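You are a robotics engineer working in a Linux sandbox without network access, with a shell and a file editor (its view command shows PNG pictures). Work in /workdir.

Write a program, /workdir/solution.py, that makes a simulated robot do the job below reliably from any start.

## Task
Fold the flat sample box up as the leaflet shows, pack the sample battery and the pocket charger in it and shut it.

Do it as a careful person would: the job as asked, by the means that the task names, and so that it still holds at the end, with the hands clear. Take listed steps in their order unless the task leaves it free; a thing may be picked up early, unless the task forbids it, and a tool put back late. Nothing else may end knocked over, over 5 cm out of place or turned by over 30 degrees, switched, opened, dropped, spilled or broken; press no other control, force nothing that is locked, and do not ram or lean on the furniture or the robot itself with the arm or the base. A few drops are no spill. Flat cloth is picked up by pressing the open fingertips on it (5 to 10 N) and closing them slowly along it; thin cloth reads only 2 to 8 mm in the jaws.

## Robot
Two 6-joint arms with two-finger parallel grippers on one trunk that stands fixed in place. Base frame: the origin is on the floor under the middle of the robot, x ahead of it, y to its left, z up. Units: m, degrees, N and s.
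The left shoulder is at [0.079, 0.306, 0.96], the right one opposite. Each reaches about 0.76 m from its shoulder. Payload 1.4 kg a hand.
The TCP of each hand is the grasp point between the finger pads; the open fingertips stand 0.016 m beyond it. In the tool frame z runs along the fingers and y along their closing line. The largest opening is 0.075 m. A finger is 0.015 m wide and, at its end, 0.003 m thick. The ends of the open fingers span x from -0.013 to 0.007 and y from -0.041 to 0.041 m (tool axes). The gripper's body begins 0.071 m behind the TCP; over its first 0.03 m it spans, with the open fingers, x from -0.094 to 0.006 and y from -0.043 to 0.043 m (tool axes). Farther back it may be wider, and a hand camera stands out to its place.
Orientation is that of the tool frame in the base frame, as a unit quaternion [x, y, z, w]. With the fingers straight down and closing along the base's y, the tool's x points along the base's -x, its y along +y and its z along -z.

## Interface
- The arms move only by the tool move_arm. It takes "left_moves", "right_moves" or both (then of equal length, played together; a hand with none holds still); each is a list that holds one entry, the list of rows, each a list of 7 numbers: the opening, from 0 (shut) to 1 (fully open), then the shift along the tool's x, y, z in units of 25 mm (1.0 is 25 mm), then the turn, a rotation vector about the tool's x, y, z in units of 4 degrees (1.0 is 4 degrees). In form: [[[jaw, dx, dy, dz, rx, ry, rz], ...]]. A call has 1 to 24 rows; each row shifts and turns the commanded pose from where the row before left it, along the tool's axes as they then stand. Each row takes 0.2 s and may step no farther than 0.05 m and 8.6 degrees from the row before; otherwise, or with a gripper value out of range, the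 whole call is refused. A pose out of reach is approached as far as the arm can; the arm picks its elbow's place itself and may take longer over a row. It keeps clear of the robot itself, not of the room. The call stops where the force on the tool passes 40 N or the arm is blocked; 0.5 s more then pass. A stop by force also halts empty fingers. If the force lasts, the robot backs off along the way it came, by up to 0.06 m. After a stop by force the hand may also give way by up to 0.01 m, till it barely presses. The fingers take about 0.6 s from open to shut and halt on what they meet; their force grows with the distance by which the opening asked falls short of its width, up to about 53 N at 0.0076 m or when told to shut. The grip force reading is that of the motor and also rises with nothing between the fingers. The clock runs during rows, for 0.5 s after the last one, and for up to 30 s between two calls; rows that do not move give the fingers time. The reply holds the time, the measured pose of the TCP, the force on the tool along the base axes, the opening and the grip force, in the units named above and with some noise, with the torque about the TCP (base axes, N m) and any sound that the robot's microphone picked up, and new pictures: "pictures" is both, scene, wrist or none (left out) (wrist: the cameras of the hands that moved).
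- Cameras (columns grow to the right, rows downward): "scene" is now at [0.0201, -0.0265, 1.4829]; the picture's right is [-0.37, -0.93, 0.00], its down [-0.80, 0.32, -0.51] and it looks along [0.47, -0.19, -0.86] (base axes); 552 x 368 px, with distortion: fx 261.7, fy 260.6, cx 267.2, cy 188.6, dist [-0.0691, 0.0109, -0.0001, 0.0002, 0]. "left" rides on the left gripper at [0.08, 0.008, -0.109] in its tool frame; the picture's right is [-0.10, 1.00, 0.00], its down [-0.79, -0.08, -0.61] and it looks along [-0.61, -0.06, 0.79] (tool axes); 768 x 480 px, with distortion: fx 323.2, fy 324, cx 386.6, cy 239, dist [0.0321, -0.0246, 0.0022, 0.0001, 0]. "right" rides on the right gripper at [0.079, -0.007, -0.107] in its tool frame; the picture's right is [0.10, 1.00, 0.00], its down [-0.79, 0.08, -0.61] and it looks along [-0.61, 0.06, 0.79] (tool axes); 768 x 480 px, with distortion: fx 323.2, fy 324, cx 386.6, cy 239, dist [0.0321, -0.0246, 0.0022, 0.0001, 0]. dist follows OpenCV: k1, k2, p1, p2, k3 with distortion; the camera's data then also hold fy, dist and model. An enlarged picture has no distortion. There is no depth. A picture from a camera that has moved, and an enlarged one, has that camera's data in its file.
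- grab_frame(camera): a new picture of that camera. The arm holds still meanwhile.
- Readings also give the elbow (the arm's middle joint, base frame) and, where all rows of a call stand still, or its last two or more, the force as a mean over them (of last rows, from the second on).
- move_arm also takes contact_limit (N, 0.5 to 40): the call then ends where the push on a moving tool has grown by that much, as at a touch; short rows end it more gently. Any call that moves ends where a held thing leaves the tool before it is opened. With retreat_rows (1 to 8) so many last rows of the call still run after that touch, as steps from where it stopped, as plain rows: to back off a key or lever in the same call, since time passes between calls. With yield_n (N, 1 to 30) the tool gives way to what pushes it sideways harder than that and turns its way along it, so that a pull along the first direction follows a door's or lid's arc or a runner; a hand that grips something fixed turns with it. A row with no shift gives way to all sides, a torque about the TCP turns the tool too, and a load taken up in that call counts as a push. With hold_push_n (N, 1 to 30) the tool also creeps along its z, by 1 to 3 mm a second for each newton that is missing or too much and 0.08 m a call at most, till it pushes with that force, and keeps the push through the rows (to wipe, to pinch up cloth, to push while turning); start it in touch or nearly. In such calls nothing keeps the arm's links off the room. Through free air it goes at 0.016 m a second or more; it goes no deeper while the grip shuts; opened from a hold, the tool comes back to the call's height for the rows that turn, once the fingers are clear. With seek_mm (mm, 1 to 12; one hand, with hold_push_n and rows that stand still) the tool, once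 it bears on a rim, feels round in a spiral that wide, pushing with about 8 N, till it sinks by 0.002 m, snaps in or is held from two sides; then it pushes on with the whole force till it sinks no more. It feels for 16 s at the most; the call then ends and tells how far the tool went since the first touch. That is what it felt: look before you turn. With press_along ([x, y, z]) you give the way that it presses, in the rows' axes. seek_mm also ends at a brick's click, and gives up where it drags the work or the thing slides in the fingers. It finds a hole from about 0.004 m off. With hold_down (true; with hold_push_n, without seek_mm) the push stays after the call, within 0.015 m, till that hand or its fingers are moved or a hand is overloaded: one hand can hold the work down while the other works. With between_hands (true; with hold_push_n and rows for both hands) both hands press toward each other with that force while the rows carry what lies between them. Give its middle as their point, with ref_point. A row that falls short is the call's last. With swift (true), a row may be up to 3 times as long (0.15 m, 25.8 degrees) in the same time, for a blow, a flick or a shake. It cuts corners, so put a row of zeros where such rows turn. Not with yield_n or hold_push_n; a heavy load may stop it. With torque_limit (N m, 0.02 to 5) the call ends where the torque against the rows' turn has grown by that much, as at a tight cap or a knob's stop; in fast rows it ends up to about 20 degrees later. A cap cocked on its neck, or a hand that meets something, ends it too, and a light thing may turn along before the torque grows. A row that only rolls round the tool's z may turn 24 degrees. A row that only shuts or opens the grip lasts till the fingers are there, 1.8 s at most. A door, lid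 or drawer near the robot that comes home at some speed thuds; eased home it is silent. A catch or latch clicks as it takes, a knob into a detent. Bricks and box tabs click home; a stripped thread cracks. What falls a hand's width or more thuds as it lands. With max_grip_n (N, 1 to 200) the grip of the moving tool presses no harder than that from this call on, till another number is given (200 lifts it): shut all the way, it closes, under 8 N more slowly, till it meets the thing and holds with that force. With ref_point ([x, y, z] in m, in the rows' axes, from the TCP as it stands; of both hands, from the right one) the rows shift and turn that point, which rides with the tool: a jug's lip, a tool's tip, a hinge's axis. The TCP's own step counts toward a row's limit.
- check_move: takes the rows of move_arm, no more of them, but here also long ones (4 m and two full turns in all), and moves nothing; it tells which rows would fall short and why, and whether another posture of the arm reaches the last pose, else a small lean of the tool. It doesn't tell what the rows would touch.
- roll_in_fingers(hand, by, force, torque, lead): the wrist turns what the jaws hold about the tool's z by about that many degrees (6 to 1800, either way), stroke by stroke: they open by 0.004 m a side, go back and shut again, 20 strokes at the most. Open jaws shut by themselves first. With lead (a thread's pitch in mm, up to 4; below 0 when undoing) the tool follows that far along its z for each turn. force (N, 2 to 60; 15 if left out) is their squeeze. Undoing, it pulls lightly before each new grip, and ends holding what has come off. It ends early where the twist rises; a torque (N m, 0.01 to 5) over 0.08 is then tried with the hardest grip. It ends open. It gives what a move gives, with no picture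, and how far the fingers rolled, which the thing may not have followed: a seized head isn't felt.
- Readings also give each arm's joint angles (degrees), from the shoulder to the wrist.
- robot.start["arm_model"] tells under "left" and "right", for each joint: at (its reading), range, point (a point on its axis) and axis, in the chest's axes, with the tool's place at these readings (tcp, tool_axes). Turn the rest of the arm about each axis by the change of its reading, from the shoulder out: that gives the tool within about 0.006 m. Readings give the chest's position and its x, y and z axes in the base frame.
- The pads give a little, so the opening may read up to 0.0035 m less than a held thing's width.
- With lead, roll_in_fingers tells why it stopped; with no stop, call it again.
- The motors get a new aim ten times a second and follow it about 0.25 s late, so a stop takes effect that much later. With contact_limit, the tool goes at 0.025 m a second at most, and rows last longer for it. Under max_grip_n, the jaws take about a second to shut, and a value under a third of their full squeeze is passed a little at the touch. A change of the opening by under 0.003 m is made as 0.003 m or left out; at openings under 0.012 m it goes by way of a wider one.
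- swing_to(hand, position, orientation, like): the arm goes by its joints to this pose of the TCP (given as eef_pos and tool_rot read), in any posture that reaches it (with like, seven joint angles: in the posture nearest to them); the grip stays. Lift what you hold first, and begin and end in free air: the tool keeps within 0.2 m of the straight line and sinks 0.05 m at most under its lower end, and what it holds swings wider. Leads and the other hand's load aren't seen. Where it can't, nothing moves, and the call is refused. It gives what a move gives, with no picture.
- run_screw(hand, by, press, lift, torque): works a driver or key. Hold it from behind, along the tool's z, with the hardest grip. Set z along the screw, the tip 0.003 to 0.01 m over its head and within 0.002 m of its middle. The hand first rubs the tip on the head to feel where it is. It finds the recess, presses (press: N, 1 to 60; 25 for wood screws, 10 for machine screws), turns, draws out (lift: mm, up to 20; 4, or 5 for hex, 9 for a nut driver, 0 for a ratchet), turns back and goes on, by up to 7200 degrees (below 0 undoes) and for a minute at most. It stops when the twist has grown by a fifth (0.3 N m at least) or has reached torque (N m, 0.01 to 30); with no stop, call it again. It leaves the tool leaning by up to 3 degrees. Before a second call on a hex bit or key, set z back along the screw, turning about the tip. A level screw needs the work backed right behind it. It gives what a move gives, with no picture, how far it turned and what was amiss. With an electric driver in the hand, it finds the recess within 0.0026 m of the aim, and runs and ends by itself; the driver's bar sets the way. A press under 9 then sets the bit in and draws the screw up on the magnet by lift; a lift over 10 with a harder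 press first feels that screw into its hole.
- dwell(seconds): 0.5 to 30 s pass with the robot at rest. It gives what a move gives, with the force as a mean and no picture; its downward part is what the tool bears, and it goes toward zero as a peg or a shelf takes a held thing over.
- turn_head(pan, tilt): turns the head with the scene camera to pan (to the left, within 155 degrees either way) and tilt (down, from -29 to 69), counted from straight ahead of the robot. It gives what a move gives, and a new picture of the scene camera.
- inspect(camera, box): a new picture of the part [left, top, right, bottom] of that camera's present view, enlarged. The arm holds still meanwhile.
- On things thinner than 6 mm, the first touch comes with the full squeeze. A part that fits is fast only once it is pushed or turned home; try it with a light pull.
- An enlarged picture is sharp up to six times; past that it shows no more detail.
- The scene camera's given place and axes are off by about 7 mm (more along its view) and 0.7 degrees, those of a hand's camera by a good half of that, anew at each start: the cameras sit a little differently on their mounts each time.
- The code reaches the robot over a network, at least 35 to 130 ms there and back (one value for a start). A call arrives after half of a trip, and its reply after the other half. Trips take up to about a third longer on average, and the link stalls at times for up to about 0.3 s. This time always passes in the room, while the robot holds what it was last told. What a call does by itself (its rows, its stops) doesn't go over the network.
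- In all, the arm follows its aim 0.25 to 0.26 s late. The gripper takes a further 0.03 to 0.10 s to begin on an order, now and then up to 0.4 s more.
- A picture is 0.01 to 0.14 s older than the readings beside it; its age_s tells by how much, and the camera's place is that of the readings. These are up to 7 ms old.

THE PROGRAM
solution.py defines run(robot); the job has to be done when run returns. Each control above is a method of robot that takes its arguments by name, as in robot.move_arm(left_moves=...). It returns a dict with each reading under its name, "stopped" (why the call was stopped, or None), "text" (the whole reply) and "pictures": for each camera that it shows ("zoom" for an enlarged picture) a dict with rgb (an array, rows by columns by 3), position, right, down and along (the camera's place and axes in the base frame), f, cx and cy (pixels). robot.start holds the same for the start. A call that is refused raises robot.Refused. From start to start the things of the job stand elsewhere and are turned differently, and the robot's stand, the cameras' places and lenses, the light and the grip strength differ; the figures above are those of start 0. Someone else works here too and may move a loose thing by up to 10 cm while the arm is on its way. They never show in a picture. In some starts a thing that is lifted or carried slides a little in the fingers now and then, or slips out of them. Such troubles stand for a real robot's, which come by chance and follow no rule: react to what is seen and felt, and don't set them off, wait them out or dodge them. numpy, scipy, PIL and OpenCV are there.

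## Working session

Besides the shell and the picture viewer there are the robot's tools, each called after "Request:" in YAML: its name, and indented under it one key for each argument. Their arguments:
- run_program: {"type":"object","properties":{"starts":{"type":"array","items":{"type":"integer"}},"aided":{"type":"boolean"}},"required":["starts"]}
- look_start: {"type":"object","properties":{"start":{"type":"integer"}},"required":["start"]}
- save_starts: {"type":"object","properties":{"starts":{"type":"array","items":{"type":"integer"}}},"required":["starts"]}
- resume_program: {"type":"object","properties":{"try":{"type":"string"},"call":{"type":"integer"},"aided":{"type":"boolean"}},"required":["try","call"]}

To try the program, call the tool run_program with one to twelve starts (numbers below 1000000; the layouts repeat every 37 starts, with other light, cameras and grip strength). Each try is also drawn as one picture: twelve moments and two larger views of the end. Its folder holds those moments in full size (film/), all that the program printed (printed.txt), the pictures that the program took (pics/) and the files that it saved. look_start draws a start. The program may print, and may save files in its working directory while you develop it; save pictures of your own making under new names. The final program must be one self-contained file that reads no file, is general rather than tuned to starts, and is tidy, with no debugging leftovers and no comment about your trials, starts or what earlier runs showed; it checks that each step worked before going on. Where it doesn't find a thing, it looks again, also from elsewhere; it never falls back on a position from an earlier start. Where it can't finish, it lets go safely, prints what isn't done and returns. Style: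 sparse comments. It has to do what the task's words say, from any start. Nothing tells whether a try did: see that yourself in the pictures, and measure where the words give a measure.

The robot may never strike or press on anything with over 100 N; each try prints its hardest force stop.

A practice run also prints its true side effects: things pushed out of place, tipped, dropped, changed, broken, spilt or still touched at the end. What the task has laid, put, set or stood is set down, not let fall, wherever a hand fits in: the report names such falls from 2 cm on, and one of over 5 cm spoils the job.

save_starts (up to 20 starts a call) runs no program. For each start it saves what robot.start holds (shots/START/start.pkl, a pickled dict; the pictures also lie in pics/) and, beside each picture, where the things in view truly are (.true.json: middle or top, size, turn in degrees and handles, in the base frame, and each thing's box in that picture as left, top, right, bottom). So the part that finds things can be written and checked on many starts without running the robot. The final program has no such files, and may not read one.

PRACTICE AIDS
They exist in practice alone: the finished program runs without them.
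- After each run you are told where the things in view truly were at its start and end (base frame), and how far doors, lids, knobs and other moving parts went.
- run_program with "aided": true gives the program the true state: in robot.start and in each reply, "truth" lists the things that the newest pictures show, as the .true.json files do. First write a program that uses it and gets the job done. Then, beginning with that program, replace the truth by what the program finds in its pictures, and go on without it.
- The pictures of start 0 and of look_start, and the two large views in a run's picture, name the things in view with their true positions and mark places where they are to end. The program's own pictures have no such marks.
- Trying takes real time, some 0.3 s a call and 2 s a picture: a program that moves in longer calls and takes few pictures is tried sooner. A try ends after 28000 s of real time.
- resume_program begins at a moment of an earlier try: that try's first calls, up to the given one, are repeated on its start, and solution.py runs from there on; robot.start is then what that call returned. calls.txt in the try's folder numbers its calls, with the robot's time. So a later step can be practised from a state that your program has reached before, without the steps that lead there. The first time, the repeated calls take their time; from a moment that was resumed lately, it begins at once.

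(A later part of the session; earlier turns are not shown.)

Request:
run_program:
  starts: [4,41,38,46,48,55,76,79,51,53,54,56]
  aided: true

```text
start 4: the program ran to its end; ended at 1112 s after 465 calls; force stops 0; side effects: none; picture: runs/068_start4/film.png
truly, at the start (base frame, m): flat sample box middle [0.418, -0.02, 0.741], turned 13.0 degrees; sample battery middle [0.515, 0.367, 0.748], turned -46.0 degrees; flat sample box inside top [0.418, -0.018, 0.743], turned 13.0 degrees; pocket charger middle [0.6, -0.266, 0.749], turned 122.0 degrees; flat sample box lid flap middle [0.354, 0.245, 0.741], turned to -0.0 degrees (shut 90.0, open 0.0); flat sample box lid middle [0.374, 0.161, 0.741], turned to -0.0 degrees (shut 90.0, open 0.0); flat sample box left lid wing middle [0.273, 0.14, 0.741], turned to 0.0 degrees (shut 90.0, open 0.0); flat sample box left front ear middle [0.327, -0.137, 0.741], turned to -0.0 degrees (shut 90.0, open 0.0); flat sample box inner wall middle [0.455, -0.176, 0.741], turned to -0.0 degrees (shut 90.0, open 0.0); flat sample box right lid wing middle [0.474, 0.188, 0.741], turned to 0.0 degrees (shut 90.0, open 0.0); flat sample box wall top middle [0.448, -0.145, 0.741], turned to -0.0 degrees (shut 90.0, open 0.0)
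truly, at the end (base frame, m): sample battery middle [0.375, -0.059, 0.751], turned -179.0 degrees; flat sample box wall top middle [0.413, -0.121, 0.8], turned to 83.6 degrees (shut 90.0, open 0.0)
truly, parts that move: flat sample box lid flap turns from 90 (shut) to 0 (open) degrees: -0 at the start, -15.1 to 113.7 on the way, 87.8 at the end; flat sample box lid turns from 90 (shut) to 0 (open) degrees: -0 at the start, -0 to 92 on the way, 92 at the end; flat sample box left lid wing turns from 90 (shut) to 0 (open) degrees: 0 at the start, 0 to 150.4 on the way, 89 at the end; flat sample box left front ear turns from 90 (shut) to 0 (open) degrees: -0 at the start, -2.1 to 151 on the way, 89.6 at the end; flat sample box inner wall turns from 90 (shut) to 0 (open) degrees: -0 at the start, -0 to 97.5 on the way, 95.6 at the end; flat sample box right lid wing turns from 90 (shut) to 0 (open) degrees: 0 at the start, 0 to 150.4 on the way, 89.1 at the end; flat sample box wall top turns from 90 (shut) to 0 (open) degrees: -0 at the start, -0.1 to 96.9 on the way, 83.6 at the end; flat sample box back wall turns from 90 (shut) to 0 (open) degrees: -0 at the start, -1.1 to 90.4 on the way, 87.8 at the end
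Hitch: the charger has moved
The box is folded, packed and shut.
END box 0.413 -0.057 0 err(-9,8,-0.8) S+~90 S-~90 FE+~90 FE-=90 fr~90 top=84 in~98 BE+~92 BE-~84 bk~90 lid~91 flap~63 W+~91 W-~93 465 calls

start 41: the program ran to its end; ended at 1510 s after 625 calls; force stops 2, the hardest at 40 N; side effects: none; picture: runs/068_start41/film.png
truly, at the start (base frame, m): flat sample box middle [0.418, -0.02, 0.741], turned 13.0 degrees; sample battery middle [0.515, 0.367, 0.748], turned -46.0 degrees; flat sample box inside top [0.418, -0.018, 0.743], turned 13.0 degrees; pocket charger middle [0.6, -0.266, 0.749], turned 122.0 degrees; flat sample box lid flap middle [0.354, 0.245, 0.741], turned to -0.0 degrees (shut 90.0, open 0.0); flat sample box left front ear middle [0.327, -0.137, 0.741], turned to -0.0 degrees (shut 90.0, open 0.0); flat sample box lid middle [0.374, 0.161, 0.741], turned to -0.0 degrees (shut 90.0, open 0.0); flat sample box left lid wing middle [0.273, 0.14, 0.741], turned to 0.0 degrees (shut 90.0, open 0.0); flat sample box inner wall middle [0.455, -0.176, 0.741], turned to -0.0 degrees (shut 90.0, open 0.0); flat sample box right lid wing middle [0.474, 0.188, 0.741], turned to 0.0 degrees (shut 90.0, open 0.0); flat sample box wall top middle [0.448, -0.145, 0.741], turned to -0.0 degrees (shut 90.0, open 0.0); flat sample box front wall middle [0.44, -0.113, 0.741], turned to -0.0 degrees (shut 90.0, open 0.0)
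truly, at the end (base frame, m): flat sample box middle [0.408, -0.035, 0.741], turned 1.0 degrees; sample battery middle [0.374, -0.031, 0.751], turned -179.0 degrees; flat sample box wall top middle [0.409, -0.098, 0.8], turned to 83.5 degrees (shut 90.0, open 0.0)
truly, parts that move: flat sample box lid flap turns from 90 (shut) to 0 (open) degrees: -0 at the start, -18.1 to 115.3 on the way, 87.8 at the end; flat sample box left front ear turns from 90 (shut) to 0 (open) degrees: -0 at the start, -2.2 to 150.9 on the way, 89.6 at the end; flat sample box lid turns from 90 (shut) to 0 (open) degrees: -0 at the start, -0.1 to 91.9 on the way, 91.9 at the end; flat sample box left lid wing turns from 90 (shut) to 0 (open) degrees: 0 at the start, 0 to 150.7 on the way, 89.3 at the end; flat sample box inner wall turns from 90 (shut) to 0 (open) degrees: -0 at the start, -0 to 106 on the way, 95.9 at the end; flat sample box right lid wing turns from 90 (shut) to 0 (open) degrees: 0 at the start, 0 to 150.2 on the way, 89 at the end; flat sample box wall top turns from 90 (shut) to 0 (open) degrees: -0 at the start, -0 to 96.9 on the way, 83.5 at the end; flat sample box front wall turns from 90 (shut) to 0 (open) degrees: -0 at the start, -0 to 91.4 on the way, 89.6 at the end
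Hitch: the charger has moved
Hitch: the charger has moved
Hitch: the charger has moved
Hitch: stopped in row 3 (right hand): the force on the tool passed its limit at 40 N (the readings are from after the stop); the commanded pose is now the measured one
The box is folded, packed and shut.
END box 0.408 -0.035 1 err(-4,-13,-0.6) S+~90 S-~90 FE+~90 FE-=90 fr~90 top=84 in~98 BE+~93 BE-~90 bk~88 lid~92 flap~74 W+~90 W-~93 625 calls

start 38: the program ran to its end; ended at 557 s after 219 calls; force stops 0; side effects: none; picture: runs/068_start38/film.png
truly, at the start (base frame, m): flat sample box middle [0.511, -0.093, 0.741], turned -5.0 degrees; sample battery middle [0.401, 0.304, 0.748], turned -94.0 degrees; flat sample box inside top [0.511, -0.091, 0.743], turned -5.0 degrees; pocket charger middle [0.655, -0.461, 0.749], turned 29.0 degrees; flat sample box left lid wing middle [0.425, 0.105, 0.741], turned to 0.0 degrees (shut 90.0, open 0.0); flat sample box left back ear middle [0.404, 0.01, 0.741], turned to 0.0 degrees (shut 90.0, open 0.0); flat sample box left front ear middle [0.387, -0.175, 0.741], turned to -0.0 degrees (shut 90.0, open 0.0); flat sample box left side middle [0.396, -0.082, 0.741], turned to -0.0 degrees (shut 90.0, open 0.0); flat sample box wall top middle [0.499, -0.221, 0.741], turned to -0.0 degrees (shut 90.0, open 0.0); flat sample box inner wall middle [0.496, -0.253, 0.741], turned to -0.0 degrees (shut 90.0, open 0.0); flat sample box front wall middle [0.502, -0.189, 0.741], turned to -0.0 degrees (shut 90.0, open 0.0); flat sample box lid middle [0.528, 0.092, 0.741], turned to -0.0 degrees (shut 90.0, open 0.0); flat sample box back wall middle [0.52, 0.002, 0.741], turned to -0.0 degrees (shut 90.0,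 open 0.0); flat sample box lid flap middle [0.536, 0.178, 0.741], turned to -0.0 degrees (shut 90.0, open 0.0); flat sample box right front ear middle [0.617, -0.196, 0.741], turned to -0.0 degrees (shut 90.0, open 0.0); flat sample box right lid wing middle [0.631, 0.086, 0.741], turned to 0.0 degrees (shut 90.0, open 0.0)
truly, at the end (base frame, m): flat sample box middle [0.398, -0.06, 0.742], turned 31.0 degrees; sample battery middle [0.401, 0.304, 0.748], turned -94.0 degrees; flat sample box inside top [0.398, -0.058, 0.743], turned 31.0 degrees; pocket charger middle [0.655, -0.461, 0.749], turned 29.0 degrees; flat sample box lid flap middle [0.259, 0.174, 0.742], turned to 0.0 degrees (shut 90.0, open 0.0); flat sample box left front ear middle [0.368, -0.185, 0.77], turned to -0.9 degrees (shut 90.0, open 0.0); flat sample box right lid wing middle [0.39, 0.156, 0.742], turned to 0.0 degrees (shut 90.0, open 0.0); flat sample box inner wall middle [0.48, -0.197, 0.742], turned to 0.0 degrees (shut 90.0, open 0.0); flat sample box lid middle [0.303, 0.1, 0.742], turned to -0.0 degrees (shut 90.0, open 0.0)
truly, parts that move: flat sample box left lid wing turns from 90 (shut) to 0 (open) degrees: 0 at the start, 0 to 0 on the way, 0 at the end; flat sample box left back ear turns from 90 (shut) to 0 (open) degrees: 0 at the start, -10.5 to 0 on the way, -0.9 at the end; flat sample box left front ear turns from 90 (shut) to 0 (open) degrees: -0 at the start, -10.5 to -0 on the way, -0.9 at the end; flat sample box left side turns from 90 (shut) to 0 (open) degrees: -0 at the start, -0 to 139.9 on the way, 83.3 at the end; flat sample box wall top turns from 90 (shut) to 0 (open) degrees: -0 at the start, -0 to -0 on the way, -0 at the end; flat sample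 box inner wall turns from 90 (shut) to 0 (open) degrees: -0 at the start, -0 to -0 on the way, 0 at the end; flat sample box front wall turns from 90 (shut) to 0 (open) degrees: -0 at the start, -0 to -0 on the way, 0 at the end; flat sample box lid turns from 90 (shut) to 0 (open) degrees: -0 at the start, -0 to -0 on the way, -0 at the end
Not done: the near side, the far front ear, the near front ear, the front wall, the inner wall, the far back ear, the near back ear, lifting the lid, the back wall, the far wing, the near wing, the flap, packing the battery, packing the charger, tucking the flap in, shutting the lid.
END box 0.398 -0.060 31 err(9,17,-0.2) S+~81 S-~70 219 calls

start 46: the program ran to its end; ended at 1165 s after 475 calls; force stops 0; side effects: none; picture: runs/068_start46/film.png
truly, at the start (base frame, m): flat sample box middle [0.43, 0.001, 0.741], turned 123.0 degrees; sample battery middle [0.462, 0.294, 0.748], turned -111.0 degrees; flat sample box inside top [0.429, 0.0, 0.743], turned 123.0 degrees; pocket charger middle [0.545, -0.33, 0.749], turned -55.0 degrees; flat sample box right back ear middle [0.289, 0.047, 0.741], turned to 0.0 degrees (shut 90.0, open 0.0); flat sample box right side middle [0.367, 0.098, 0.741], turned to 0.0 degrees (shut 90.0, open 0.0); flat sample box right lid wing middle [0.215, -0.016, 0.741], turned to 0.0 degrees (shut 90.0, open 0.0); flat sample box back wall middle [0.35, -0.051, 0.741], turned to -0.0 degrees (shut 90.0, open 0.0); flat sample box right front ear middle [0.444, 0.148, 0.741], turned to -0.0 degrees (shut 90.0, open 0.0); flat sample box lid middle [0.274, -0.101, 0.741], turned to -0.0 degrees (shut 90.0, open 0.0); flat sample box lid flap middle [0.202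, -0.148, 0.741], turned to -0.0 degrees (shut 90.0, open 0.0); flat sample box front wall middle [0.51, 0.053, 0.741], turned to -0.0 degrees (shut 90.0, open 0.0); flat sample box left lid wing middle [0.328, -0.189, 0.741], turned to 0.0 degrees (shut 90.0, open 0.0); flat sample box wall top middle [0.537, 0.071, 0.741], turned to -0.0 degrees (shut 90.0, open 0.0); flat sample box left back ear middle [0.415, -0.146, 0.741], turned to 0.0 degrees (shut 90.0, open 0.0); flat sample box left side middle [0.493, -0.096, 0.741], turned to -0.0 degrees (shut 90.0, open 0.0)
truly, at the end (base frame, m): flat sample box middle [0.405, 0.044, 0.741], turned 179.0 degrees; sample battery middle [0.37, 0.036, 0.751], turned 179.0 degrees; flat sample box inside top [0.405, 0.042, 0.743], turned 179.0 degrees; pocket charger middle [0.438, 0.04, 0.752], turned -1.0 degrees; flat sample box wall top middle [0.406, 0.108, 0.8], turned to 83.3 degrees (shut 90.0, open 0.0)
truly, parts that move: flat sample box right back ear turns from 90 (shut) to 0 (open) degrees: 0 at the start, -4 to 150.3 on the way, 89.4 at the end; flat sample box right side turns from 90 (shut) to 0 (open) degrees: 0 at the start, 0 to 136.3 on the way, 89.4 at the end; flat sample box right lid wing turns from 90 (shut) to 0 (open) degrees: 0 at the start, 0 to 151 on the way, 89.4 at the end; flat sample box back wall turns from 90 (shut) to 0 (open) degrees: -0 at the start, -0.5 to 90.4 on the way, 87.8 at the end; flat sample box right front ear turns from 90 (shut) to 0 (open) degrees: -0 at the start, -4 to 151.4 on the way, 89.6 at the end; flat sample box lid turns from 90 (shut) to 0 (open) degrees: -0 at the start, -0 to 92.6 on the way, 92.6 at the end; flat sample box lid flap turns from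 90 (shut) to 0 (open) degrees: -0 at the start, -17.2 to 112.6 on the way, 86.8 at the end; flat sample box front wall turns from 90 (shut) to 0 (open) degrees: -0 at the start, -0 to 91.6 on the way, 89.6 at the end
The box is folded, packed and shut.
END box 0.405 -0.044 1 err(-3,-6,-0.4) S+~90 S-~90 FE+~90 FE-=90 fr~90 top=83 in~98 BE+~92 BE-~93 bk~88 lid~92 flap~75 W+~90 W-~88 475 calls

start 48: the program ran to its end; ended at 1295 s after 548 calls; force stops 7, the hardest at 40 N; side effects: none; picture: runs/068_start48/film.png
truly, at the start (base frame, m): flat sample box middle [0.477, -0.061, 0.741], turned -6.0 degrees; sample battery middle [0.59, 0.262, 0.748], turned 86.0 degrees; flat sample box inside top [0.477, -0.059, 0.743], turned -6.0 degrees; pocket charger middle [0.574, -0.478, 0.749], turned 84.0 degrees; flat sample box inner wall middle [0.461, -0.22, 0.741], turned to -0.0 degrees (shut 90.0, open 0.0); flat sample box left front ear middle [0.352, -0.142, 0.741], turned to -0.0 degrees (shut 90.0, open 0.0); flat sample box wall top middle [0.464, -0.189, 0.741], turned to -0.0 degrees (shut 90.0, open 0.0); flat sample box front wall middle [0.467, -0.156, 0.741], turned to -0.0 degrees (shut 90.0, open 0.0); flat sample box left side middle [0.361, -0.05, 0.741], turned to -0.0 degrees (shut 90.0, open 0.0); flat sample box right front ear middle [0.582, -0.165, 0.741], turned to -0.0 degrees (shut 90.0, open 0.0); flat sample box right side middle [0.592, -0.073, 0.741], turned to -0.0 degrees (shut 90.0, open 0.0); flat sample box left back ear middle [0.371, 0.043, 0.741], turned to 0.0 degrees (shut 90.0, open 0.0); flat sample box back wall middle [0.486, 0.034, 0.741], turned to -0.0 degrees (shut 90.0, open 0.0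); flat sample box left lid wing middle [0.393, 0.138, 0.741], turned to 0.0 degrees (shut 90.0, open 0.0); flat sample box lid flap middle [0.504, 0.21, 0.741], turned to -0.0 degrees (shut 90.0, open 0.0); flat sample box right back ear middle [0.601, 0.02, 0.741], turned to 0.0 degrees (shut 90.0, open 0.0)
truly, at the end (base frame, m): flat sample box middle [0.436, -0.04, 0.741], turned -80.0 degrees; sample battery middle [0.435, -0.004, 0.751], turned 101.0 degrees; flat sample box inside top [0.438, -0.04, 0.743], turned -80.0 degrees; pocket charger middle [0.574, -0.478, 0.749], turned 84.0 degrees
truly, parts that move: flat sample box inner wall turns from 90 (shut) to 0 (open) degrees: -0 at the start, -0 to 99.3 on the way, 99.2 at the end; flat sample box left front ear turns from 90 (shut) to 0 (open) degrees: -0 at the start, -3.1 to 151.1 on the way, 89.6 at the end; flat sample box wall top turns from 90 (shut) to 0 (open) degrees: -0 at the start, -0 to 96.6 on the way, 80 at the end; flat sample box front wall turns from 90 (shut) to 0 (open) degrees: -0 at the start, -0 to 90.8 on the way, 89.6 at the end; flat sample box left side turns from 90 (shut) to 0 (open) degrees: -0 at the start, -0 to 136.1 on the way, 90 at the end; flat sample box right front ear turns from 90 (shut) to 0 (open) degrees: -0 at the start, -2.3 to 151.3 on the way, 89.6 at the end; flat sample box right side turns from 90 (shut) to 0 (open) degrees: -0 at the start, -0 to 135.6 on the way, 90.2 at the end; flat sample box left back ear turns from 90 (shut) to 0 (open) degrees: 0 at the start, -3.1 to 150.5 on the way, 89.4 at the end
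Hitch: the charger has moved
Hitch: the charger has moved
Hitch: the charger has moved
Hitch: the charger has moved
Hitch: the charger has moved
Hitch: the charger has moved
Not done: packing the charger, tucking the flap in, shutting the lid.
END box 0.436 -0.040 -80 err(8,-9,0.4) S+~90 S-~90 FE+~90 FE-~90 fr~90 top~81 in~98 BE+~92 BE-~85 bk~22 lid~20 flap~56 W+~89 W-~92 548 calls

start 55: the program ran to its end; ended at 1132 s after 462 calls; force stops 0; side effects: none; picture: runs/068_start55/film.png
truly, at the start (base frame, m): flat sample box middle [0.35, -0.115, 0.741], turned 14.0 degrees; sample battery middle [0.406, 0.219, 0.748], turned 178.0 degrees; flat sample box inside top [0.35, -0.114, 0.743], turned 14.0 degrees; pocket charger middle [0.305, -0.402, 0.749], turned -52.0 degrees; flat sample box lid middle [0.305, 0.065, 0.741], turned to -0.0 degrees (shut 90.0, open 0.0); flat sample box left lid wing middle [0.204, 0.043, 0.741], turned to 0.0 degrees (shut 90.0, open 0.0); flat sample box back wall middle [0.327, -0.022, 0.741], turned to -0.0 degrees (shut 90.0, open 0.0); flat sample box lid flap middle [0.285, 0.149, 0.741], turned to -0.0 degrees (shut 90.0, open 0.0); flat sample box left back ear middle [0.216, -0.053, 0.741], turned to 0.0 degrees (shut 90.0, open 0.0); flat sample box right lid wing middle [0.405, 0.093, 0.741], turned to 0.0 degrees (shut 90.0, open 0.0); flat sample box right back ear middle [0.44, 0.002, 0.741], turned to 0.0 degrees (shut 90.0, open 0.0); flat sample box wall top middle [0.381, -0.24, 0.741], turned to -0.0 degrees (shut 90.0, open 0.0); flat sample box front wall middle [0.373, -0.208, 0.741], turned to -0.0 degrees (shut 90.0, open 0.0); flat sample box left front ear middle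 [0.261, -0.233, 0.741], turned to -0.0 degrees (shut 90.0, open 0.0); flat sample box inner wall middle [0.389, -0.271, 0.741], turned to -0.0 degrees (shut 90.0, open 0.0); flat sample box left side middle [0.238, -0.143, 0.741], turned to -0.0 degrees (shut 90.0, open 0.0)
truly, at the end (base frame, m): sample battery middle [0.36, -0.055, 0.751], turned -180.0 degrees; flat sample box wall top middle [0.398, -0.124, 0.8], turned to 79.7 degrees (shut 90.0, open 0.0); flat sample box front wall middle [0.398, -0.127, 0.771], turned to 89.6 degrees (shut 90.0, open 0.0)
truly, parts that move: flat sample box lid turns from 90 (shut) to 0 (open) degrees: -0 at the start, -0 to 95.1 on the way, 95.1 at the end; flat sample box left lid wing turns from 90 (shut) to 0 (open) degrees: 0 at the start, 0 to 151 on the way, 89.3 at the end; flat sample box back wall turns from 90 (shut) to 0 (open) degrees: -0 at the start, -1.1 to 90.4 on the way, 88 at the end; flat sample box lid flap turns from 90 (shut) to 0 (open) degrees: -0 at the start, -16 to 116.7 on the way, 84.7 at the end; flat sample box left back ear turns from 90 (shut) to 0 (open) degrees: 0 at the start, -6.9 to 151.3 on the way, 89.4 at the end; flat sample box right lid wing turns from 90 (shut) to 0 (open) degrees: 0 at the start, 0 to 150.6 on the way, 89.1 at the end; flat sample box right back ear turns from 90 (shut) to 0 (open) degrees: 0 at the start, 0 to 148.4 on the way, 89.5 at the end; flat sample box wall top turns from 90 (shut) to 0 (open) degrees: -0 at the start, -0.1 to 87.5 on the way, 79.7 at the end
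The box is folded, packed and shut.
END box 0.397 -0.060 1 err(9,6,-0.4) S+~90 S-~90 FE+~90 FE-=90 fr=90 top=80 in~98 BE+~91 BE-~93 bk~88 lid~93 flap~75 W+~90 W-~92 462 calls

start 76: the program ran to its end; ended at 1067 s after 443 calls; force stops 0; side effects: none; picture: runs/068_start76/film.png
truly, at the start (base frame, m): flat sample box middle [0.42, 0.002, 0.741], turned -169.0 degrees; sample battery middle [0.42, 0.459, 0.748], turned -46.0 degrees; flat sample box inside top [0.42, 0.001, 0.743], turned -169.0 degrees; pocket charger middle [0.31, -0.4, 0.749], turned -129.0 degrees; flat sample box right back ear middle [0.325, -0.111, 0.741], turned to 0.0 degrees (shut 90.0, open 0.0); flat sample box right lid wing middle [0.356, -0.204, 0.741], turned to 0.0 degrees (shut 90.0, open 0.0); flat sample box right side middle [0.306, -0.02, 0.741], turned to -0.0 degrees (shut 90.0, open 0.0); flat sample box back wall middle [0.439, -0.092, 0.741], turned to -0.0 degrees (shut 90.0, open 0.0); flat sample box lid middle [0.456, -0.18, 0.741], turned to -0.0 degrees (shut 90.0, open 0.0); flat sample box right front ear middle [0.288, 0.071, 0.741], turned to -0.0 degrees (shut 90.0, open 0.0); flat sample box inner wall middle [0.388, 0.159, 0.741], turned to -0.0 degrees (shut 90.0, open 0.0); flat sample box wall top middle [0.395, 0.128, 0.741], turned to -0.0 degrees (shut 90.0, open 0.0); flat sample box front wall middle [0.401, 0.096, 0.741], turned to -0.0 degrees (shut 90.0, open 0.0); flat sample box lid flap middle [0.473, -0.264, 0.741], turned to -0.0 degrees (shut 90.0, open 0.0); flat sample box left back ear middle [0.551, -0.066, 0.741], turned to 0.0 degrees (shut 90.0, open 0.0); flat sample box left lid wing middle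 [0.558, -0.163, 0.741], turned to 0.0 degrees (shut 90.0, open 0.0)
truly, at the end (base frame, m): sample battery middle [0.383, -0.008, 0.751], turned -174.0 degrees
truly, parts that move: flat sample box right back ear turns from 90 (shut) to 0 (open) degrees: 0 at the start, -13.3 to 151.7 on the way, 89.5 at the end; flat sample box right lid wing turns from 90 (shut) to 0 (open) degrees: 0 at the start, 0 to 150.2 on the way, 88.9 at the end; flat sample box right side turns from 90 (shut) to 0 (open) degrees: -0 at the start, -0 to 141.2 on the way, 90.6 at the end; flat sample box back wall turns from 90 (shut) to 0 (open) degrees: -0 at the start, -0.9 to 90.4 on the way, 87.8 at the end; flat sample box lid turns from 90 (shut) to 0 (open) degrees: -0 at the start, -0 to 91.9 on the way, 91.9 at the end; flat sample box right front ear turns from 90 (shut) to 0 (open) degrees: -0 at the start, -13.3 to 150.8 on the way, 89.6 at the end; flat sample box inner wall turns from 90 (shut) to 0 (open) degrees: -0 at the start, -0 to 99.2 on the way, 98.5 at the end; flat sample box wall top turns from 90 (shut) to 0 (open) degrees: -0 at the start, -0.1 to 97 on the way, 81.4 at the end
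The box is folded, packed and shut.
END box 0.415 0.003 -5 err(-3,-12,-0.2) S+~90 S-~90 FE+~90 FE-~90 fr~90 top~81 in~98 BE+~89 BE-~94 bk~87 lid~93 flap~90 W+~90 W-~90 443 calls

start 79: the program ran to its end; ended at 1059 s after 446 calls; force stops 0; side effects: none; picture: runs/068_start79/film.png
truly, at the start (base frame, m): flat sample box middle [0.386, -0.048, 0.741], turned 0.0 degrees; sample battery middle [0.291, 0.3, 0.748], turned 130.0 degrees; flat sample box inside top [0.386, -0.047, 0.743], turned 0.0 degrees; pocket charger middle [0.467, -0.303, 0.749], turned -81.0 degrees; flat sample box inner wall middle [0.386, -0.208, 0.741], turned to -0.0 degrees (shut 90.0, open 0.0); flat sample box left lid wing middle [0.282, 0.141, 0.741], turned to 0.0 degrees (shut 90.0, open 0.0); flat sample box wall top middle [0.386, -0.177, 0.741], turned to -0.0 degrees (shut 90.0, open 0.0); flat sample box lid middle [0.386, 0.138, 0.741], turned to -0.0 degrees (shut 90.0, open 0.0); flat sample box back wall middle [0.386, 0.047, 0.741], turned to -0.0 degrees (shut 90.0, open 0.0); flat sample box front wall middle [0.386, -0.144, 0.741], turned to -0.0 degrees (shut 90.0, open 0.0); flat sample box left back ear middle [0.27, 0.044, 0.741], turned to 0.0 degrees (shut 90.0, open 0.0); flat sample box left front ear middle [0.271, -0.141, 0.741], turned to -0.0 degrees (shut 90.0, open 0.0); flat sample box lid flap middle [0.386, 0.224, 0.741], turned to -0.0 degrees (shut 90.0, open 0.0); flat sample box left side middle [0.27, -0.049, 0.741], turned to -0.0 degrees (shut 90.0, open 0.0); flat sample box right lid wing middle [0.489, 0.141, 0.741], turned to 0.0 degrees (shut 90.0, open 0.0); flat sample box right front ear middle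 [0.502, -0.141, 0.741], turned to -0.0 degrees (shut 90.0, open 0.0)
truly, at the end (base frame, m): flat sample box middle [0.439, -0.046, 0.741], turned 4.0 degrees; sample battery middle [0.403, -0.042, 0.751], turned 4.0 degrees
truly, parts that move: flat sample box inner wall turns from 90 (shut) to 0 (open) degrees: -0 at the start, -0 to 98.5 on the way, 98.3 at the end; flat sample box left lid wing turns from 90 (shut) to 0 (open) degrees: 0 at the start, 0 to 151.2 on the way, 89.5 at the end; flat sample box wall top turns from 90 (shut) to 0 (open) degrees: -0 at the start, -0.1 to 97 on the way, 80.9 at the end; flat sample box lid turns from 90 (shut) to 0 (open) degrees: -0 at the start, -0 to 91.9 on the way, 91.9 at the end; flat sample box back wall turns from 90 (shut) to 0 (open) degrees: -0 at the start, -0.9 to 90.4 on the way, 87.8 at the end; flat sample box front wall turns from 90 (shut) to 0 (open) degrees: -0 at the start, -0 to 91.1 on the way, 89.6 at the end; flat sample box left back ear turns from 90 (shut) to 0 (open) degrees: 0 at the start, -12.5 to 150.3 on the way, 89.5 at the end; flat sample box left front ear turns from 90 (shut) to 0 (open) degrees: -0 at the start, -12.6 to 150.3 on the way, 89.6 at the end
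The box is folded, packed and shut.
END box 0.439 -0.046 4 err(-0,-5,0.9) S+~90 S-~90 FE+~90 FE-=90 fr~90 top~81 in~98 BE+~92 BE-~84 bk~87 lid~93 flap~90 W+~90 W-~92 446 calls

start 51: the program ran to its end; ended at 1216 s after 496 calls; force stops 0; side effects: none; picture: runs/068_start51/film.png
truly, at the start (base frame, m): flat sample box middle [0.519, -0.069, 0.741], turned 21.0 degrees; sample battery middle [0.531, 0.257, 0.748], turned -15.0 degrees; flat sample box inside top [0.518, -0.067, 0.743], turned 21.0 degrees; pocket charger middle [0.487, -0.346, 0.749], turned -147.0 degrees; flat sample box lid flap middle [0.421, 0.186, 0.741], turned to -0.0 degrees (shut 90.0, open 0.0); flat sample box left front ear middle [0.444, -0.196, 0.741], turned to -0.0 degrees (shut 90.0, open 0.0); flat sample box left lid wing middle [0.354, 0.071, 0.741], turned to 0.0 degrees (shut 90.0, open 0.0)
truly, at the end (base frame, m): flat sample box middle [0.412, -0.063, 0.741], turned -2.0 degrees; sample battery middle [0.375, -0.055, 0.751], turned 178.0 degrees; pocket charger middle [0.449, -0.056, 0.752], turned -1.0 degrees; flat sample box wall top middle [0.409, -0.127, 0.8], turned to 87.5 degrees (shut 90.0, open 0.0)
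truly, parts that move: flat sample box lid flap turns from 90 (shut) to 0 (open) degrees: -0 at the start, -15.8 to 113.5 on the way, 87.5 at the end; flat sample box left front ear turns from 90 (shut) to 0 (open) degrees: -0 at the start, -8 to 151.2 on the way, 89.6 at the end; flat sample box left lid wing turns from 90 (shut) to 0 (open) degrees: 0 at the start, 0 to 151 on the way, 89.2 at the end; flat sample box lid turns from 90 (shut) to 0 (open) degrees: -0 at the start, -0 to 92.3 on the way, 92.3 at the end; flat sample box right lid wing turns from 90 (shut) to 0 (open) degrees: 0 at the start, 0 to 150.6 on the way, 89 at the end; flat sample box back wall turns from 90 (shut) to 0 (open) degrees: -0 at the start, -0.9 to 90.4 on the way, 87.8 at the end; flat sample box right back ear turns from 90 (shut) to 0 (open) degrees: 0 at the start, -2.2 to 151.2 on the way, 89.5 at the end; flat sample box left back ear turns from 90 (shut) to 0 (open) degrees: 0 at the start, -8 to 150.6 on the way, 89.4 at the end
The box is folded, packed and shut.
END box 0.412 -0.063 -2 err(8,10,0.1) S+~90 S-~90 FE+~90 FE-=90 fr~90 top=88(est 81) in~98 BE+~92 BE-~92 bk~88 lid~92 flap~90 W+~90 W-~93 496 calls

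start 53: the program ran to its end; ended at 1210 s after 507 calls; force stops 0; side effects: none; picture: runs/068_start53/film.png
truly, at the start (base frame, m): flat sample box middle [0.505, -0.073, 0.741], turned 156.0 degrees; sample battery middle [0.464, 0.258, 0.748], turned 159.0 degrees; flat sample box inside top [0.504, -0.074, 0.743], turned 156.0 degrees; pocket charger middle [0.4, -0.449, 0.749], turned 22.0 degrees; flat sample box lid flap middle [0.393, -0.321, 0.741], turned to -0.0 degrees (shut 90.0, open 0.0); flat sample box lid middle [0.428, -0.242, 0.741], turned to -0.0 degrees (shut 90.0, open 0.0); flat sample box right lid wing middle [0.333, -0.203, 0.741], turned to 0.0 degrees (shut 90.0, open 0.0); flat sample box left lid wing middle [0.521, -0.288, 0.741], turned to 0.0 degrees (shut 90.0, open 0.0)
truly, at the end (base frame, m): flat sample box middle [0.413, 0.048, 0.741], turned -178.0 degrees; sample battery middle [0.378, 0.041, 0.751], turned -178.0 degrees; flat sample box wall top middle [0.412, 0.111, 0.8], turned to 86.2 degrees (shut 90.0, open 0.0)
truly, parts that move: flat sample box lid flap turns from 90 (shut) to 0 (open) degrees: -0 at the start, -15 to 111.9 on the way, 85.7 at the end; flat sample box lid turns from 90 (shut) to 0 (open) degrees: -0 at the start, -0 to 93 on the way, 93 at the end; flat sample box right lid wing turns from 90 (shut) to 0 (open) degrees: 0 at the start, 0 to 150.6 on the way, 89.1 at the end; flat sample box left lid wing turns from 90 (shut) to 0 (open) degrees: 0 at the start, 0 to 151.2 on the way, 89.5 at the end; flat sample box right front ear turns from 90 (shut) to 0 (open) degrees: -0 at the start, -1.5 to 151.3 on the way, 89.6 at the end; flat sample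 box right side turns from 90 (shut) to 0 (open) degrees: -0 at the start, -0 to 134.6 on the way, 90.1 at the end; flat sample box front wall turns from 90 (shut) to 0 (open) degrees: -0 at the start, -0 to 91.6 on the way, 89.6 at the end; flat sample box right back ear turns from 90 (shut) to 0 (open) degrees: 0 at the start, -1.5 to 150.9 on the way, 89.5 at the end
Hitch: stopped in row 6 (left hand): the held thing left the tool; the commanded pose is now the measured one
The box is folded, packed and shut.
END box 0.413 -0.048 -2 err(-13,-3,0.9) S+~90 S-~90 FE+~90 FE-=90 fr~90 top=86(est 81) in~98 BE+~91 BE-~93 bk~87 lid~93 flap~105 W+~91 W-~88 507 calls

start 54: the program ran to its end; ended at 1316 s after 527 calls; force stops 0; side effects: none; picture: runs/068_start54/film.png
truly, at the start (base frame, m): flat sample box middle [0.475, -0.108, 0.741], turned -2.0 degrees; sample battery middle [0.578, 0.344, 0.748], turned 70.0 degrees; flat sample box inside top [0.476, -0.106, 0.743], turned -2.0 degrees; pocket charger middle [0.712, -0.331, 0.749], turned -13.0 degrees; flat sample box lid flap middle [0.484, 0.164, 0.741], turned to -0.0 degrees (shut 90.0, open 0.0); flat sample box left front ear middle [0.357, -0.197, 0.741], turned to -0.0 degrees (shut 90.0, open 0.0); flat sample box inner wall middle [0.47, -0.268, 0.741], turned to -0.0 degrees (shut 90.0, open 0.0); flat sample box left lid wing middle [0.378, 0.084, 0.741], turned to 0.0 degrees (shut 90.0, open 0.0); flat sample box wall top middle [0.471, -0.236, 0.741], turned to -0.0 degrees (shut 90.0, open 0.0); flat sample box front wall middle [0.472, -0.204, 0.741], turned to -0.0 degrees (shut 90.0, open 0.0)
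truly, at the end (base frame, m): flat sample box middle [0.408, -0.054, 0.741], turned 2.0 degrees; sample battery middle [0.374, -0.043, 0.751], turned -178.0 degrees; flat sample box wall top middle [0.41, -0.117, 0.8], turned to 83.2 degrees (shut 90.0, open 0.0)
truly, parts that move: flat sample box lid flap turns from 90 (shut) to 0 (open) degrees: -0 at the start, -17.4 to 113.5 on the way, 86.7 at the end; flat sample box left front ear turns from 90 (shut) to 0 (open) degrees: -0 at the start, -12.6 to 151 on the way, 89.6 at the end; flat sample box inner wall turns from 90 (shut) to 0 (open) degrees: -0 at the start, -0 to 98.5 on the way, 96.4 at the end; flat sample box left lid wing turns from 90 (shut) to 0 (open) degrees: 0 at the start, 0 to 151.8 on the way, 89.7 at the end; flat sample box wall top turns from 90 (shut) to 0 (open) degrees: -0 at the start, -0.1 to 96.8 on the way, 83.2 at the end; flat sample box front wall turns from 90 (shut) to 0 (open) degrees: -0 at the start, -0 to 91.6 on the way, 89.6 at the end; flat sample box lid turns from 90 (shut) to 0 (open) degrees: -0 at the start, -0.2 to 92.7 on the way, 92.7 at the end; flat sample box back wall turns from 90 (shut) to 0 (open) degrees: -0 at the start, -0.7 to 90.4 on the way, 87.8 at the end
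The box is folded, packed and shut.
END box 0.408 -0.054 2 err(-2,6,-0.5) S+~90 S-~90 FE+~90 FE-=90 fr~90 top=83 in~98 BE+~90 BE-~92 bk~87 lid~93 flap~90 W+~89 W-~94 527 calls

start 56: the program ran to its end; ended at 1284 s after 543 calls; force stops 0; side effects: none; picture: runs/068_start56/film.png
truly, at the start (base frame, m): flat sample box middle [0.51, 0.026, 0.741], turned 24.0 degrees; sample battery middle [0.551, 0.309, 0.748], turned -118.0 degrees; flat sample box inside top [0.51, 0.028, 0.743], turned 24.0 degrees; pocket charger middle [0.405, -0.255, 0.749], turned 142.0 degrees; flat sample box left side middle [0.405, -0.021, 0.741], turned to -0.0 degrees (shut 90.0, open 0.0); flat sample box left front ear middle [0.442, -0.105, 0.741], turned to -0.0 degrees (shut 90.0, open 0.0); flat sample box left back ear middle [0.367, 0.064, 0.741], turned to 0.0 degrees (shut 90.0, open 0.0); flat sample box lid flap middle [0.4, 0.275, 0.741], turned to -0.0 degrees (shut 90.0, open 0.0); flat sample box left lid wing middle [0.339, 0.157, 0.741], turned to 0.0 degrees (shut 90.0, open 0.0); flat sample box front wall middle [0.549, -0.061, 0.741], turned to -0.0 degrees (shut 90.0, open 0.0); flat sample box back wall middle [0.472, 0.114, 0.741], turned to -0.0 degrees (shut 90.0, open 0.0); flat sample box wall top middle [0.562, -0.091, 0.741], turned to -0.0 degrees (shut 90.0, open 0.0); flat sample box inner wall middle [0.575, -0.12, 0.741], turned to -0.0 degrees (shut 90.0, open 0.0); flat sample box lid middle [0.435, 0.197, 0.741], turned to -0.0 degrees (shut 90.0, open 0.0); flat sample box right lid wing middle [0.528, 0.241, 0.741], turned to 0.0 degrees (shut 90.0, open 0.0)
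truly, at the end (base frame, m): flat sample box middle [0.405, -0.055, 0.741], turned 0.0 degrees; sample battery middle [0.369, -0.049, 0.751], turned 179.0 degrees; flat sample box wall top middle [0.405, -0.118, 0.8], turned to 85.1 degrees (shut 90.0, open 0.0)
truly, parts that move: flat sample box left side turns from 90 (shut) to 0 (open) degrees: -0 at the start, -0 to 136.5 on the way, 89.3 at the end; flat sample box left front ear turns from 90 (shut) to 0 (open) degrees: -0 at the start, -6 to 151 on the way, 89.6 at the end; flat sample box left back ear turns from 90 (shut) to 0 (open) degrees: 0 at the start, -5.9 to 150.5 on the way, 89.4 at the end; flat sample box lid flap turns from 90 (shut) to 0 (open) degrees: -0 at the start, -15 to 111.5 on the way, 86.9 at the end; flat sample box left lid wing turns from 90 (shut) to 0 (open) degrees: 0 at the start, 0 to 151.4 on the way, 89.6 at the end; flat sample box front wall turns from 90 (shut) to 0 (open) degrees: -0 at the start, -0 to 91.8 on the way, 89.6 at the end; flat sample box back wall turns from 90 (shut) to 0 (open) degrees: -0 at the start, -1.1 to 90.4 on the way, 87.8 at the end; flat sample box wall top turns from 90 (shut) to 0 (open) degrees: -0 at the start, -0.1 to 96.4 on the way, 85.1 at the end
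The box is folded, packed and shut.
END box 0.405 -0.055 0 err(1,6,-1.3) S+~90 S-~90 FE+~90 FE-=90 fr~90 top=85(est 81) in~98 BE+~93 BE-~89 bk~90 lid~90 flap~64 W+~90 W-~94 543 calls
```

```bash
cd /workdir; dev/sm 068 | cut -c1-230
```

```text
## 068_start38
   [154 344s] ===== the near side  AGAIN (prev 141) after box 0.398 -0.060 31 err(8,17,-0.4) S+~81 S-~70 1s
   [167 387s] ===== the near side  AGAIN (prev 154) after box 0.398 -0.059 31 err(9,16,-0.4) S+~81 S-~70 1s
   [180 429s] ===== the near side  AGAIN (prev 167) after box 0.398 -0.060 31 err(9,18,-0.4) S+~81 S-~70 1s
   [193 472s] ===== the near side  AGAIN (prev 180) after box 0.398 -0.060 31 err(9,18,-0.2) S+~81 S-~70 1s
   [206 514s] ===== the near side  AGAIN (prev 193) after box 0.398 -0.060 31 err(9,17,-0.2) S+~81 S-~70 1s
   last: [219 557s] see box 0.398 -0.060 31 err(9,17,-0.2) S+~81 S-~70 1s | moves 4
## 068_start4
   [389 955s] HITCH ('the charger has moved',) slide_item:1707 < pack:1904 < act:1997 < attempt:1974
   [395 964s] ===== packing the charger  AGAIN (prev 386) after box 0.461 -0.009 -14 err(-9,5,-1.0) TRAY BE+~92 BE-~84 bk~21 lid=23(est 18) flap=62 W+~91 W-=90 1s
   [409 986s] ===== packing the charger  AGAIN (prev 395) after box 0.461 -0.009 -14 err(-9,5,-1.2) TRAY BE+~92 BE-~84 bk~21 lid=23(est 18) flap=62 W+~91 W-=90 1s
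   last: [465 1112s] see box 0.413 -0.057 0 err(-9,8,-0.8) TRAY BE+~92 BE-~84 bk~90 lid~91 flap~63 W+~91 W-~93 2s | moves 9
## 068_start41
   [330 797s] ===== lifting the lid  AGAIN (prev 315) after box 0.413 -0.034 -18 err(-4,-14,0.1) TRAY BE+~93 BE-~90 1s
   [345 842s] ===== lifting the lid  AGAIN (prev 330) after box 0.416 -0.035 -18 err(-4,-14,0.1) TRAY BE+~93 BE-~90 1s
   [360 888s] ===== lifting the lid  AGAIN (prev 345) after box 0.420 -0.036 -18 err(-4,-15,0.1) TRAY BE+~93 BE-~90 2s
   [375 933s] ===== lifting the lid  AGAIN (prev 360) after box 0.423 -0.037 -18 err(-4,-15,0.1) TRAY BE+~93 BE-~90 1s
   [503 1282s] ===== packing the battery  AGAIN (prev 477) after box 0.459 -0.011 -13 err(-5,-13,0.2) TRAY BE+~93 BE-~90 bk~22 lid~20 flap=60(est 56) W+~90 W-=90 0s
   [522 1310s] HITCH ('the charger has moved',) slide_item:1707 < pack:1904 < act:1997 < attempt:1974
   [525 1313s] STOPPED stopped (right hand): the force on the tool passed its limit at 40 N (the readings are from after the stop); the commanded pose is now the measured on
   [528 1318s] ===== packing the charger  AGAIN (prev 519) after box 0.459 -0.014 -13 err(-5,-13,0.8) TRAY BE+~93 BE-~90 bk~22 lid~20 flap=60(est 56) W+~90 W-=90 1s
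   [531 1323s] HITCH ('the charger has moved',) slide_item:1707 < pack:1904 < act:1997 < attempt:1974
   [537 1332s] ===== packing the charger  AGAIN (prev 528) after box 0.459 -0.014 -13 err(-5,-13,0.8) TRAY BE+~93 BE-~90 bk~22 lid~20 flap=60(est 56) W+~90 W-=90 1s
   [540 1337s] HITCH ('the charger has moved',) slide_item:1707 < pack:1904 < act:1997 < attempt:1974
   [546 1346s] ===== packing the charger  AGAIN (prev 537) after box 0.459 -0.014 -13 err(-5,-13,1.0) TRAY BE+~93 BE-~90 bk~22 lid~20 flap=60(est 56) W+~90 W-=90 0s
   [550 1353s] STOPPED stopped in row 3 (right hand): the force on the tool passed its limit at 40 N (the readings are from after the stop); the commanded pose is now the me
   [550 1353s] HITCH ('stopped in row 3 (right hand): the force on the tool passed its limit at 40 N (the readings are from after the stop); the commanded pose is now the me
   [556 1362s] ===== packing the charger  AGAIN (prev 546) after box 0.459 -0.014 -13 err(-5,-14,1.0) TRAY BE+~93 BE-~90 bk~22 lid~20 flap=60(est 56) W+~90 W-=90 1s
   [570 1386s] ===== packing the charger  AGAIN (prev 556) after box 0.459 -0.014 -13 err(-5,-13,0.8) TRAY BE+~93 BE-~90 bk~22 lid~20 flap=60(est 56) W+~90 W-=90 0s
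   last: [625 1510s] see box 0.408 -0.035 1 err(-4,-13,-0.6) TRAY BE+~93 BE-~90 bk~88 lid~92 flap~74 W+~90 W-~93 1s | moves 14
## 068_start46
   last: [475 1165s] see box 0.405 -0.044 1 err(-3,-6,-0.4) TRAY BE+~92 BE-~93 bk~88 lid~92 flap~75 W+~90 W-~88 2s | moves 11
## 068_start48
   [108 182s] ===== the far side  AGAIN (prev 93) after box 0.446 -0.090 -19 err(8,-9,0.7)  1s
   [123 219s] ===== the far side  AGAIN (prev 108) after box 0.447 -0.090 -19 err(8,-9,0.7)  1s
   [138 255s] ===== the far side  AGAIN (prev 123) after box 0.447 -0.090 -19 err(8,-9,0.7)  1s
   [153 292s] ===== the far side  AGAIN (prev 138) after box 0.448 -0.091 -19 err(7,-9,0.7)  1s
   [168 329s] ===== the far side  AGAIN (prev 153) after box 0.448 -0.091 -19 err(8,-9,0.7)  1s
   [195 397s] ===== the far side  AGAIN (prev 168) after box 0.438 -0.053 -30 err(7,-9,-0.1) S+~68 1s
   [503 1228s] HITCH ('the charger has moved',) slide_item:1707 < pack:1904 < act:1997 < attempt:1974
   [504 1229s] STOPPED stopped in row 3 (right hand): the force on the tool passed its limit at 40 N (the readings are from after the stop); the commanded pose is now the me
   [504 1229s] HITCH ('stopped in row 3 (right hand): the force on the tool passed its limit at 40 N (the readings are from after the stop); the commanded pose is now the me
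   [505 1230s] STOPPED stopped (right hand): the force on the tool passed its limit at 40 N (the readings are from after the stop); the commanded pose is now the measured on
   [508 1235s] ===== packing the charger  AGAIN (prev 500) after box 0.436 -0.040 -80 err(8,-8,0.2) TRAY BE+~92 BE-~85 bk~22 lid~20 flap~56 W+~89 W-~92 1s
   [511 1240s] HITCH ('the charger has moved',) slide_item:1707 < pack:1904 < act:1997 < attempt:1974
   [513 1242s] STOPPED stopped (right hand): the force on the tool passed its limit at 40 N (the readings are from after the stop); the commanded pose is now the measured on
   [516 1247s] ===== packing the charger  AGAIN (prev 508) after box 0.436 -0.040 -80 err(8,-9,0.4) TRAY BE+~92 BE-~85 bk~22 lid~20 flap~56 W+~89 W-~92 1s
   [519 1252s] HITCH ('the charger has moved',) slide_item:1707 < pack:1904 < act:1997 < attempt:1974
   [520 1253s] STOPPED stopped in row 4 (right hand): the force on the tool passed its limit at 40 N (the readings are from after the stop); the commanded pose is now the me
   [520 1253s] HITCH ('stopped in row 4 (right hand): the force on the tool passed its limit at 40 N (the readings are from after the stop); the commanded pose is now the me
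   [524 1259s] ===== packing the charger  AGAIN (prev 516) after box 0.436 -0.040 -80 err(7,-9,0.4) TRAY BE+~92 BE-~85 bk~22 lid~20 flap~56 W+~89 W-~92 1s
   [527 1263s] HITCH ('the charger has moved',) slide_item:1707 < pack:1904 < act:1997 < attempt:1974
   [530 1266s] STOPPED stopped (right hand): the force on the tool passed its limit at 40 N (the readings are from after the stop); the commanded pose is now the measured on
   [532 1270s] ===== packing the charger  AGAIN (prev 524) after box 0.436 -0.040 -80 err(8,-9,0.4) TRAY BE+~92 BE-~85 bk~22 lid~20 flap~56 W+~89 W-~92 1s
   [535 1275s] HITCH ('the charger has moved',) slide_item:1707 < pack:1904 < act:1997 < attempt:1974
   last: [548 1295s] see box 0.436 -0.040 -80 err(8,-9,0.4) TRAY BE+~92 BE-~85 bk~22 lid~20 flap~56 W+~89 W-~92 1s | moves 10
## 068_start51
   last: [496 1216s] see box 0.412 -0.063 -2 err(8,10,0.1) TRAY BE+~92 BE-~92 bk~88 lid~92 flap~90 W+~90 W-~93 2s | moves 12
## 068_start53
   [420 1022s] STOPPED stopped in row 6 (left hand): the held thing left the tool; the commanded pose is now the measured one | t: 1022.0 left_eef_pos: [0.4447, 0.2139, 0.78
   [420 1022s] HITCH ('stopped in row 6 (left hand): the held thing left the tool; the commanded pose is now the measured one',) go:347 < carry_in:1879 < pack:1900
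   [427 1032s] ===== packing the battery  AGAIN (prev 411) after box 0.449 -0.041 10 err(-15,-3,0.0) TRAY BE+~91 BE-~93 bk~23 lid=17 flap=61(est 53) W+~91 W-=90 1s
   last: [507 1210s] see box 0.413 -0.048 -2 err(-13,-3,0.9) TRAY BE+~91 BE-~93 bk~87 lid~93 flap~105 W+~91 W-~88 2s | moves 12
## 068_start54
   [434 1108s] ===== packing the battery  AGAIN (prev 422) after box 0.458 -0.057 7 err(-2,7,-0.8) TRAY BE+~90 BE-~92 bk~21 lid=17 flap=63(est 57) W+~89 W-=90 1s
   [473 1182s] ===== packing the charger  AGAIN (prev 459) after box 0.432 -0.056 -63 err(-2,7,0.1) TRAY BE+~90 BE-~92 bk~21 lid~20 flap~57 W+~89 W-~94 1s
   last: [527 1316s] see box 0.408 -0.054 2 err(-2,6,-0.5) TRAY BE+~90 BE-~92 bk~87 lid~93 flap~90 W+~89 W-~94 1s | moves 14
## 068_start55
   [455 1109s] see box 0.397 -0.060 1 err(10,10,-0.1) TRAY BE+~91 BE-~93 bk~91 lid~81 flap=94(est 75) W+~90 W-~92 2s
   last: [462 1132s] see box 0.397 -0.060 1 err(9,6,-0.4) TRAY BE+~91 BE-~93 bk~88 lid~93 flap~75 W+~90 W-~92 2s | moves 11
## 068_start56
   last: [543 1284s] see box 0.405 -0.055 0 err(1,6,-1.3) TRAY BE+~93 BE-~89 bk~90 lid~90 flap~64 W+~90 W-~94 1s | moves 17
## 068_start76
   last: [443 1067s] see box 0.415 0.003 -5 err(-3,-12,-0.2) TRAY BE+~89 BE-~94 bk~87 lid~93 flap~90 W+~90 W-~90 2s | moves 9
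## 068_start79
   last: [446 1059s] see box 0.439 -0.046 4 err(-0,-5,0.9) TRAY BE+~92 BE-~84 bk~87 lid~93 flap~90 W+~90 W-~92 2s | moves 7
```

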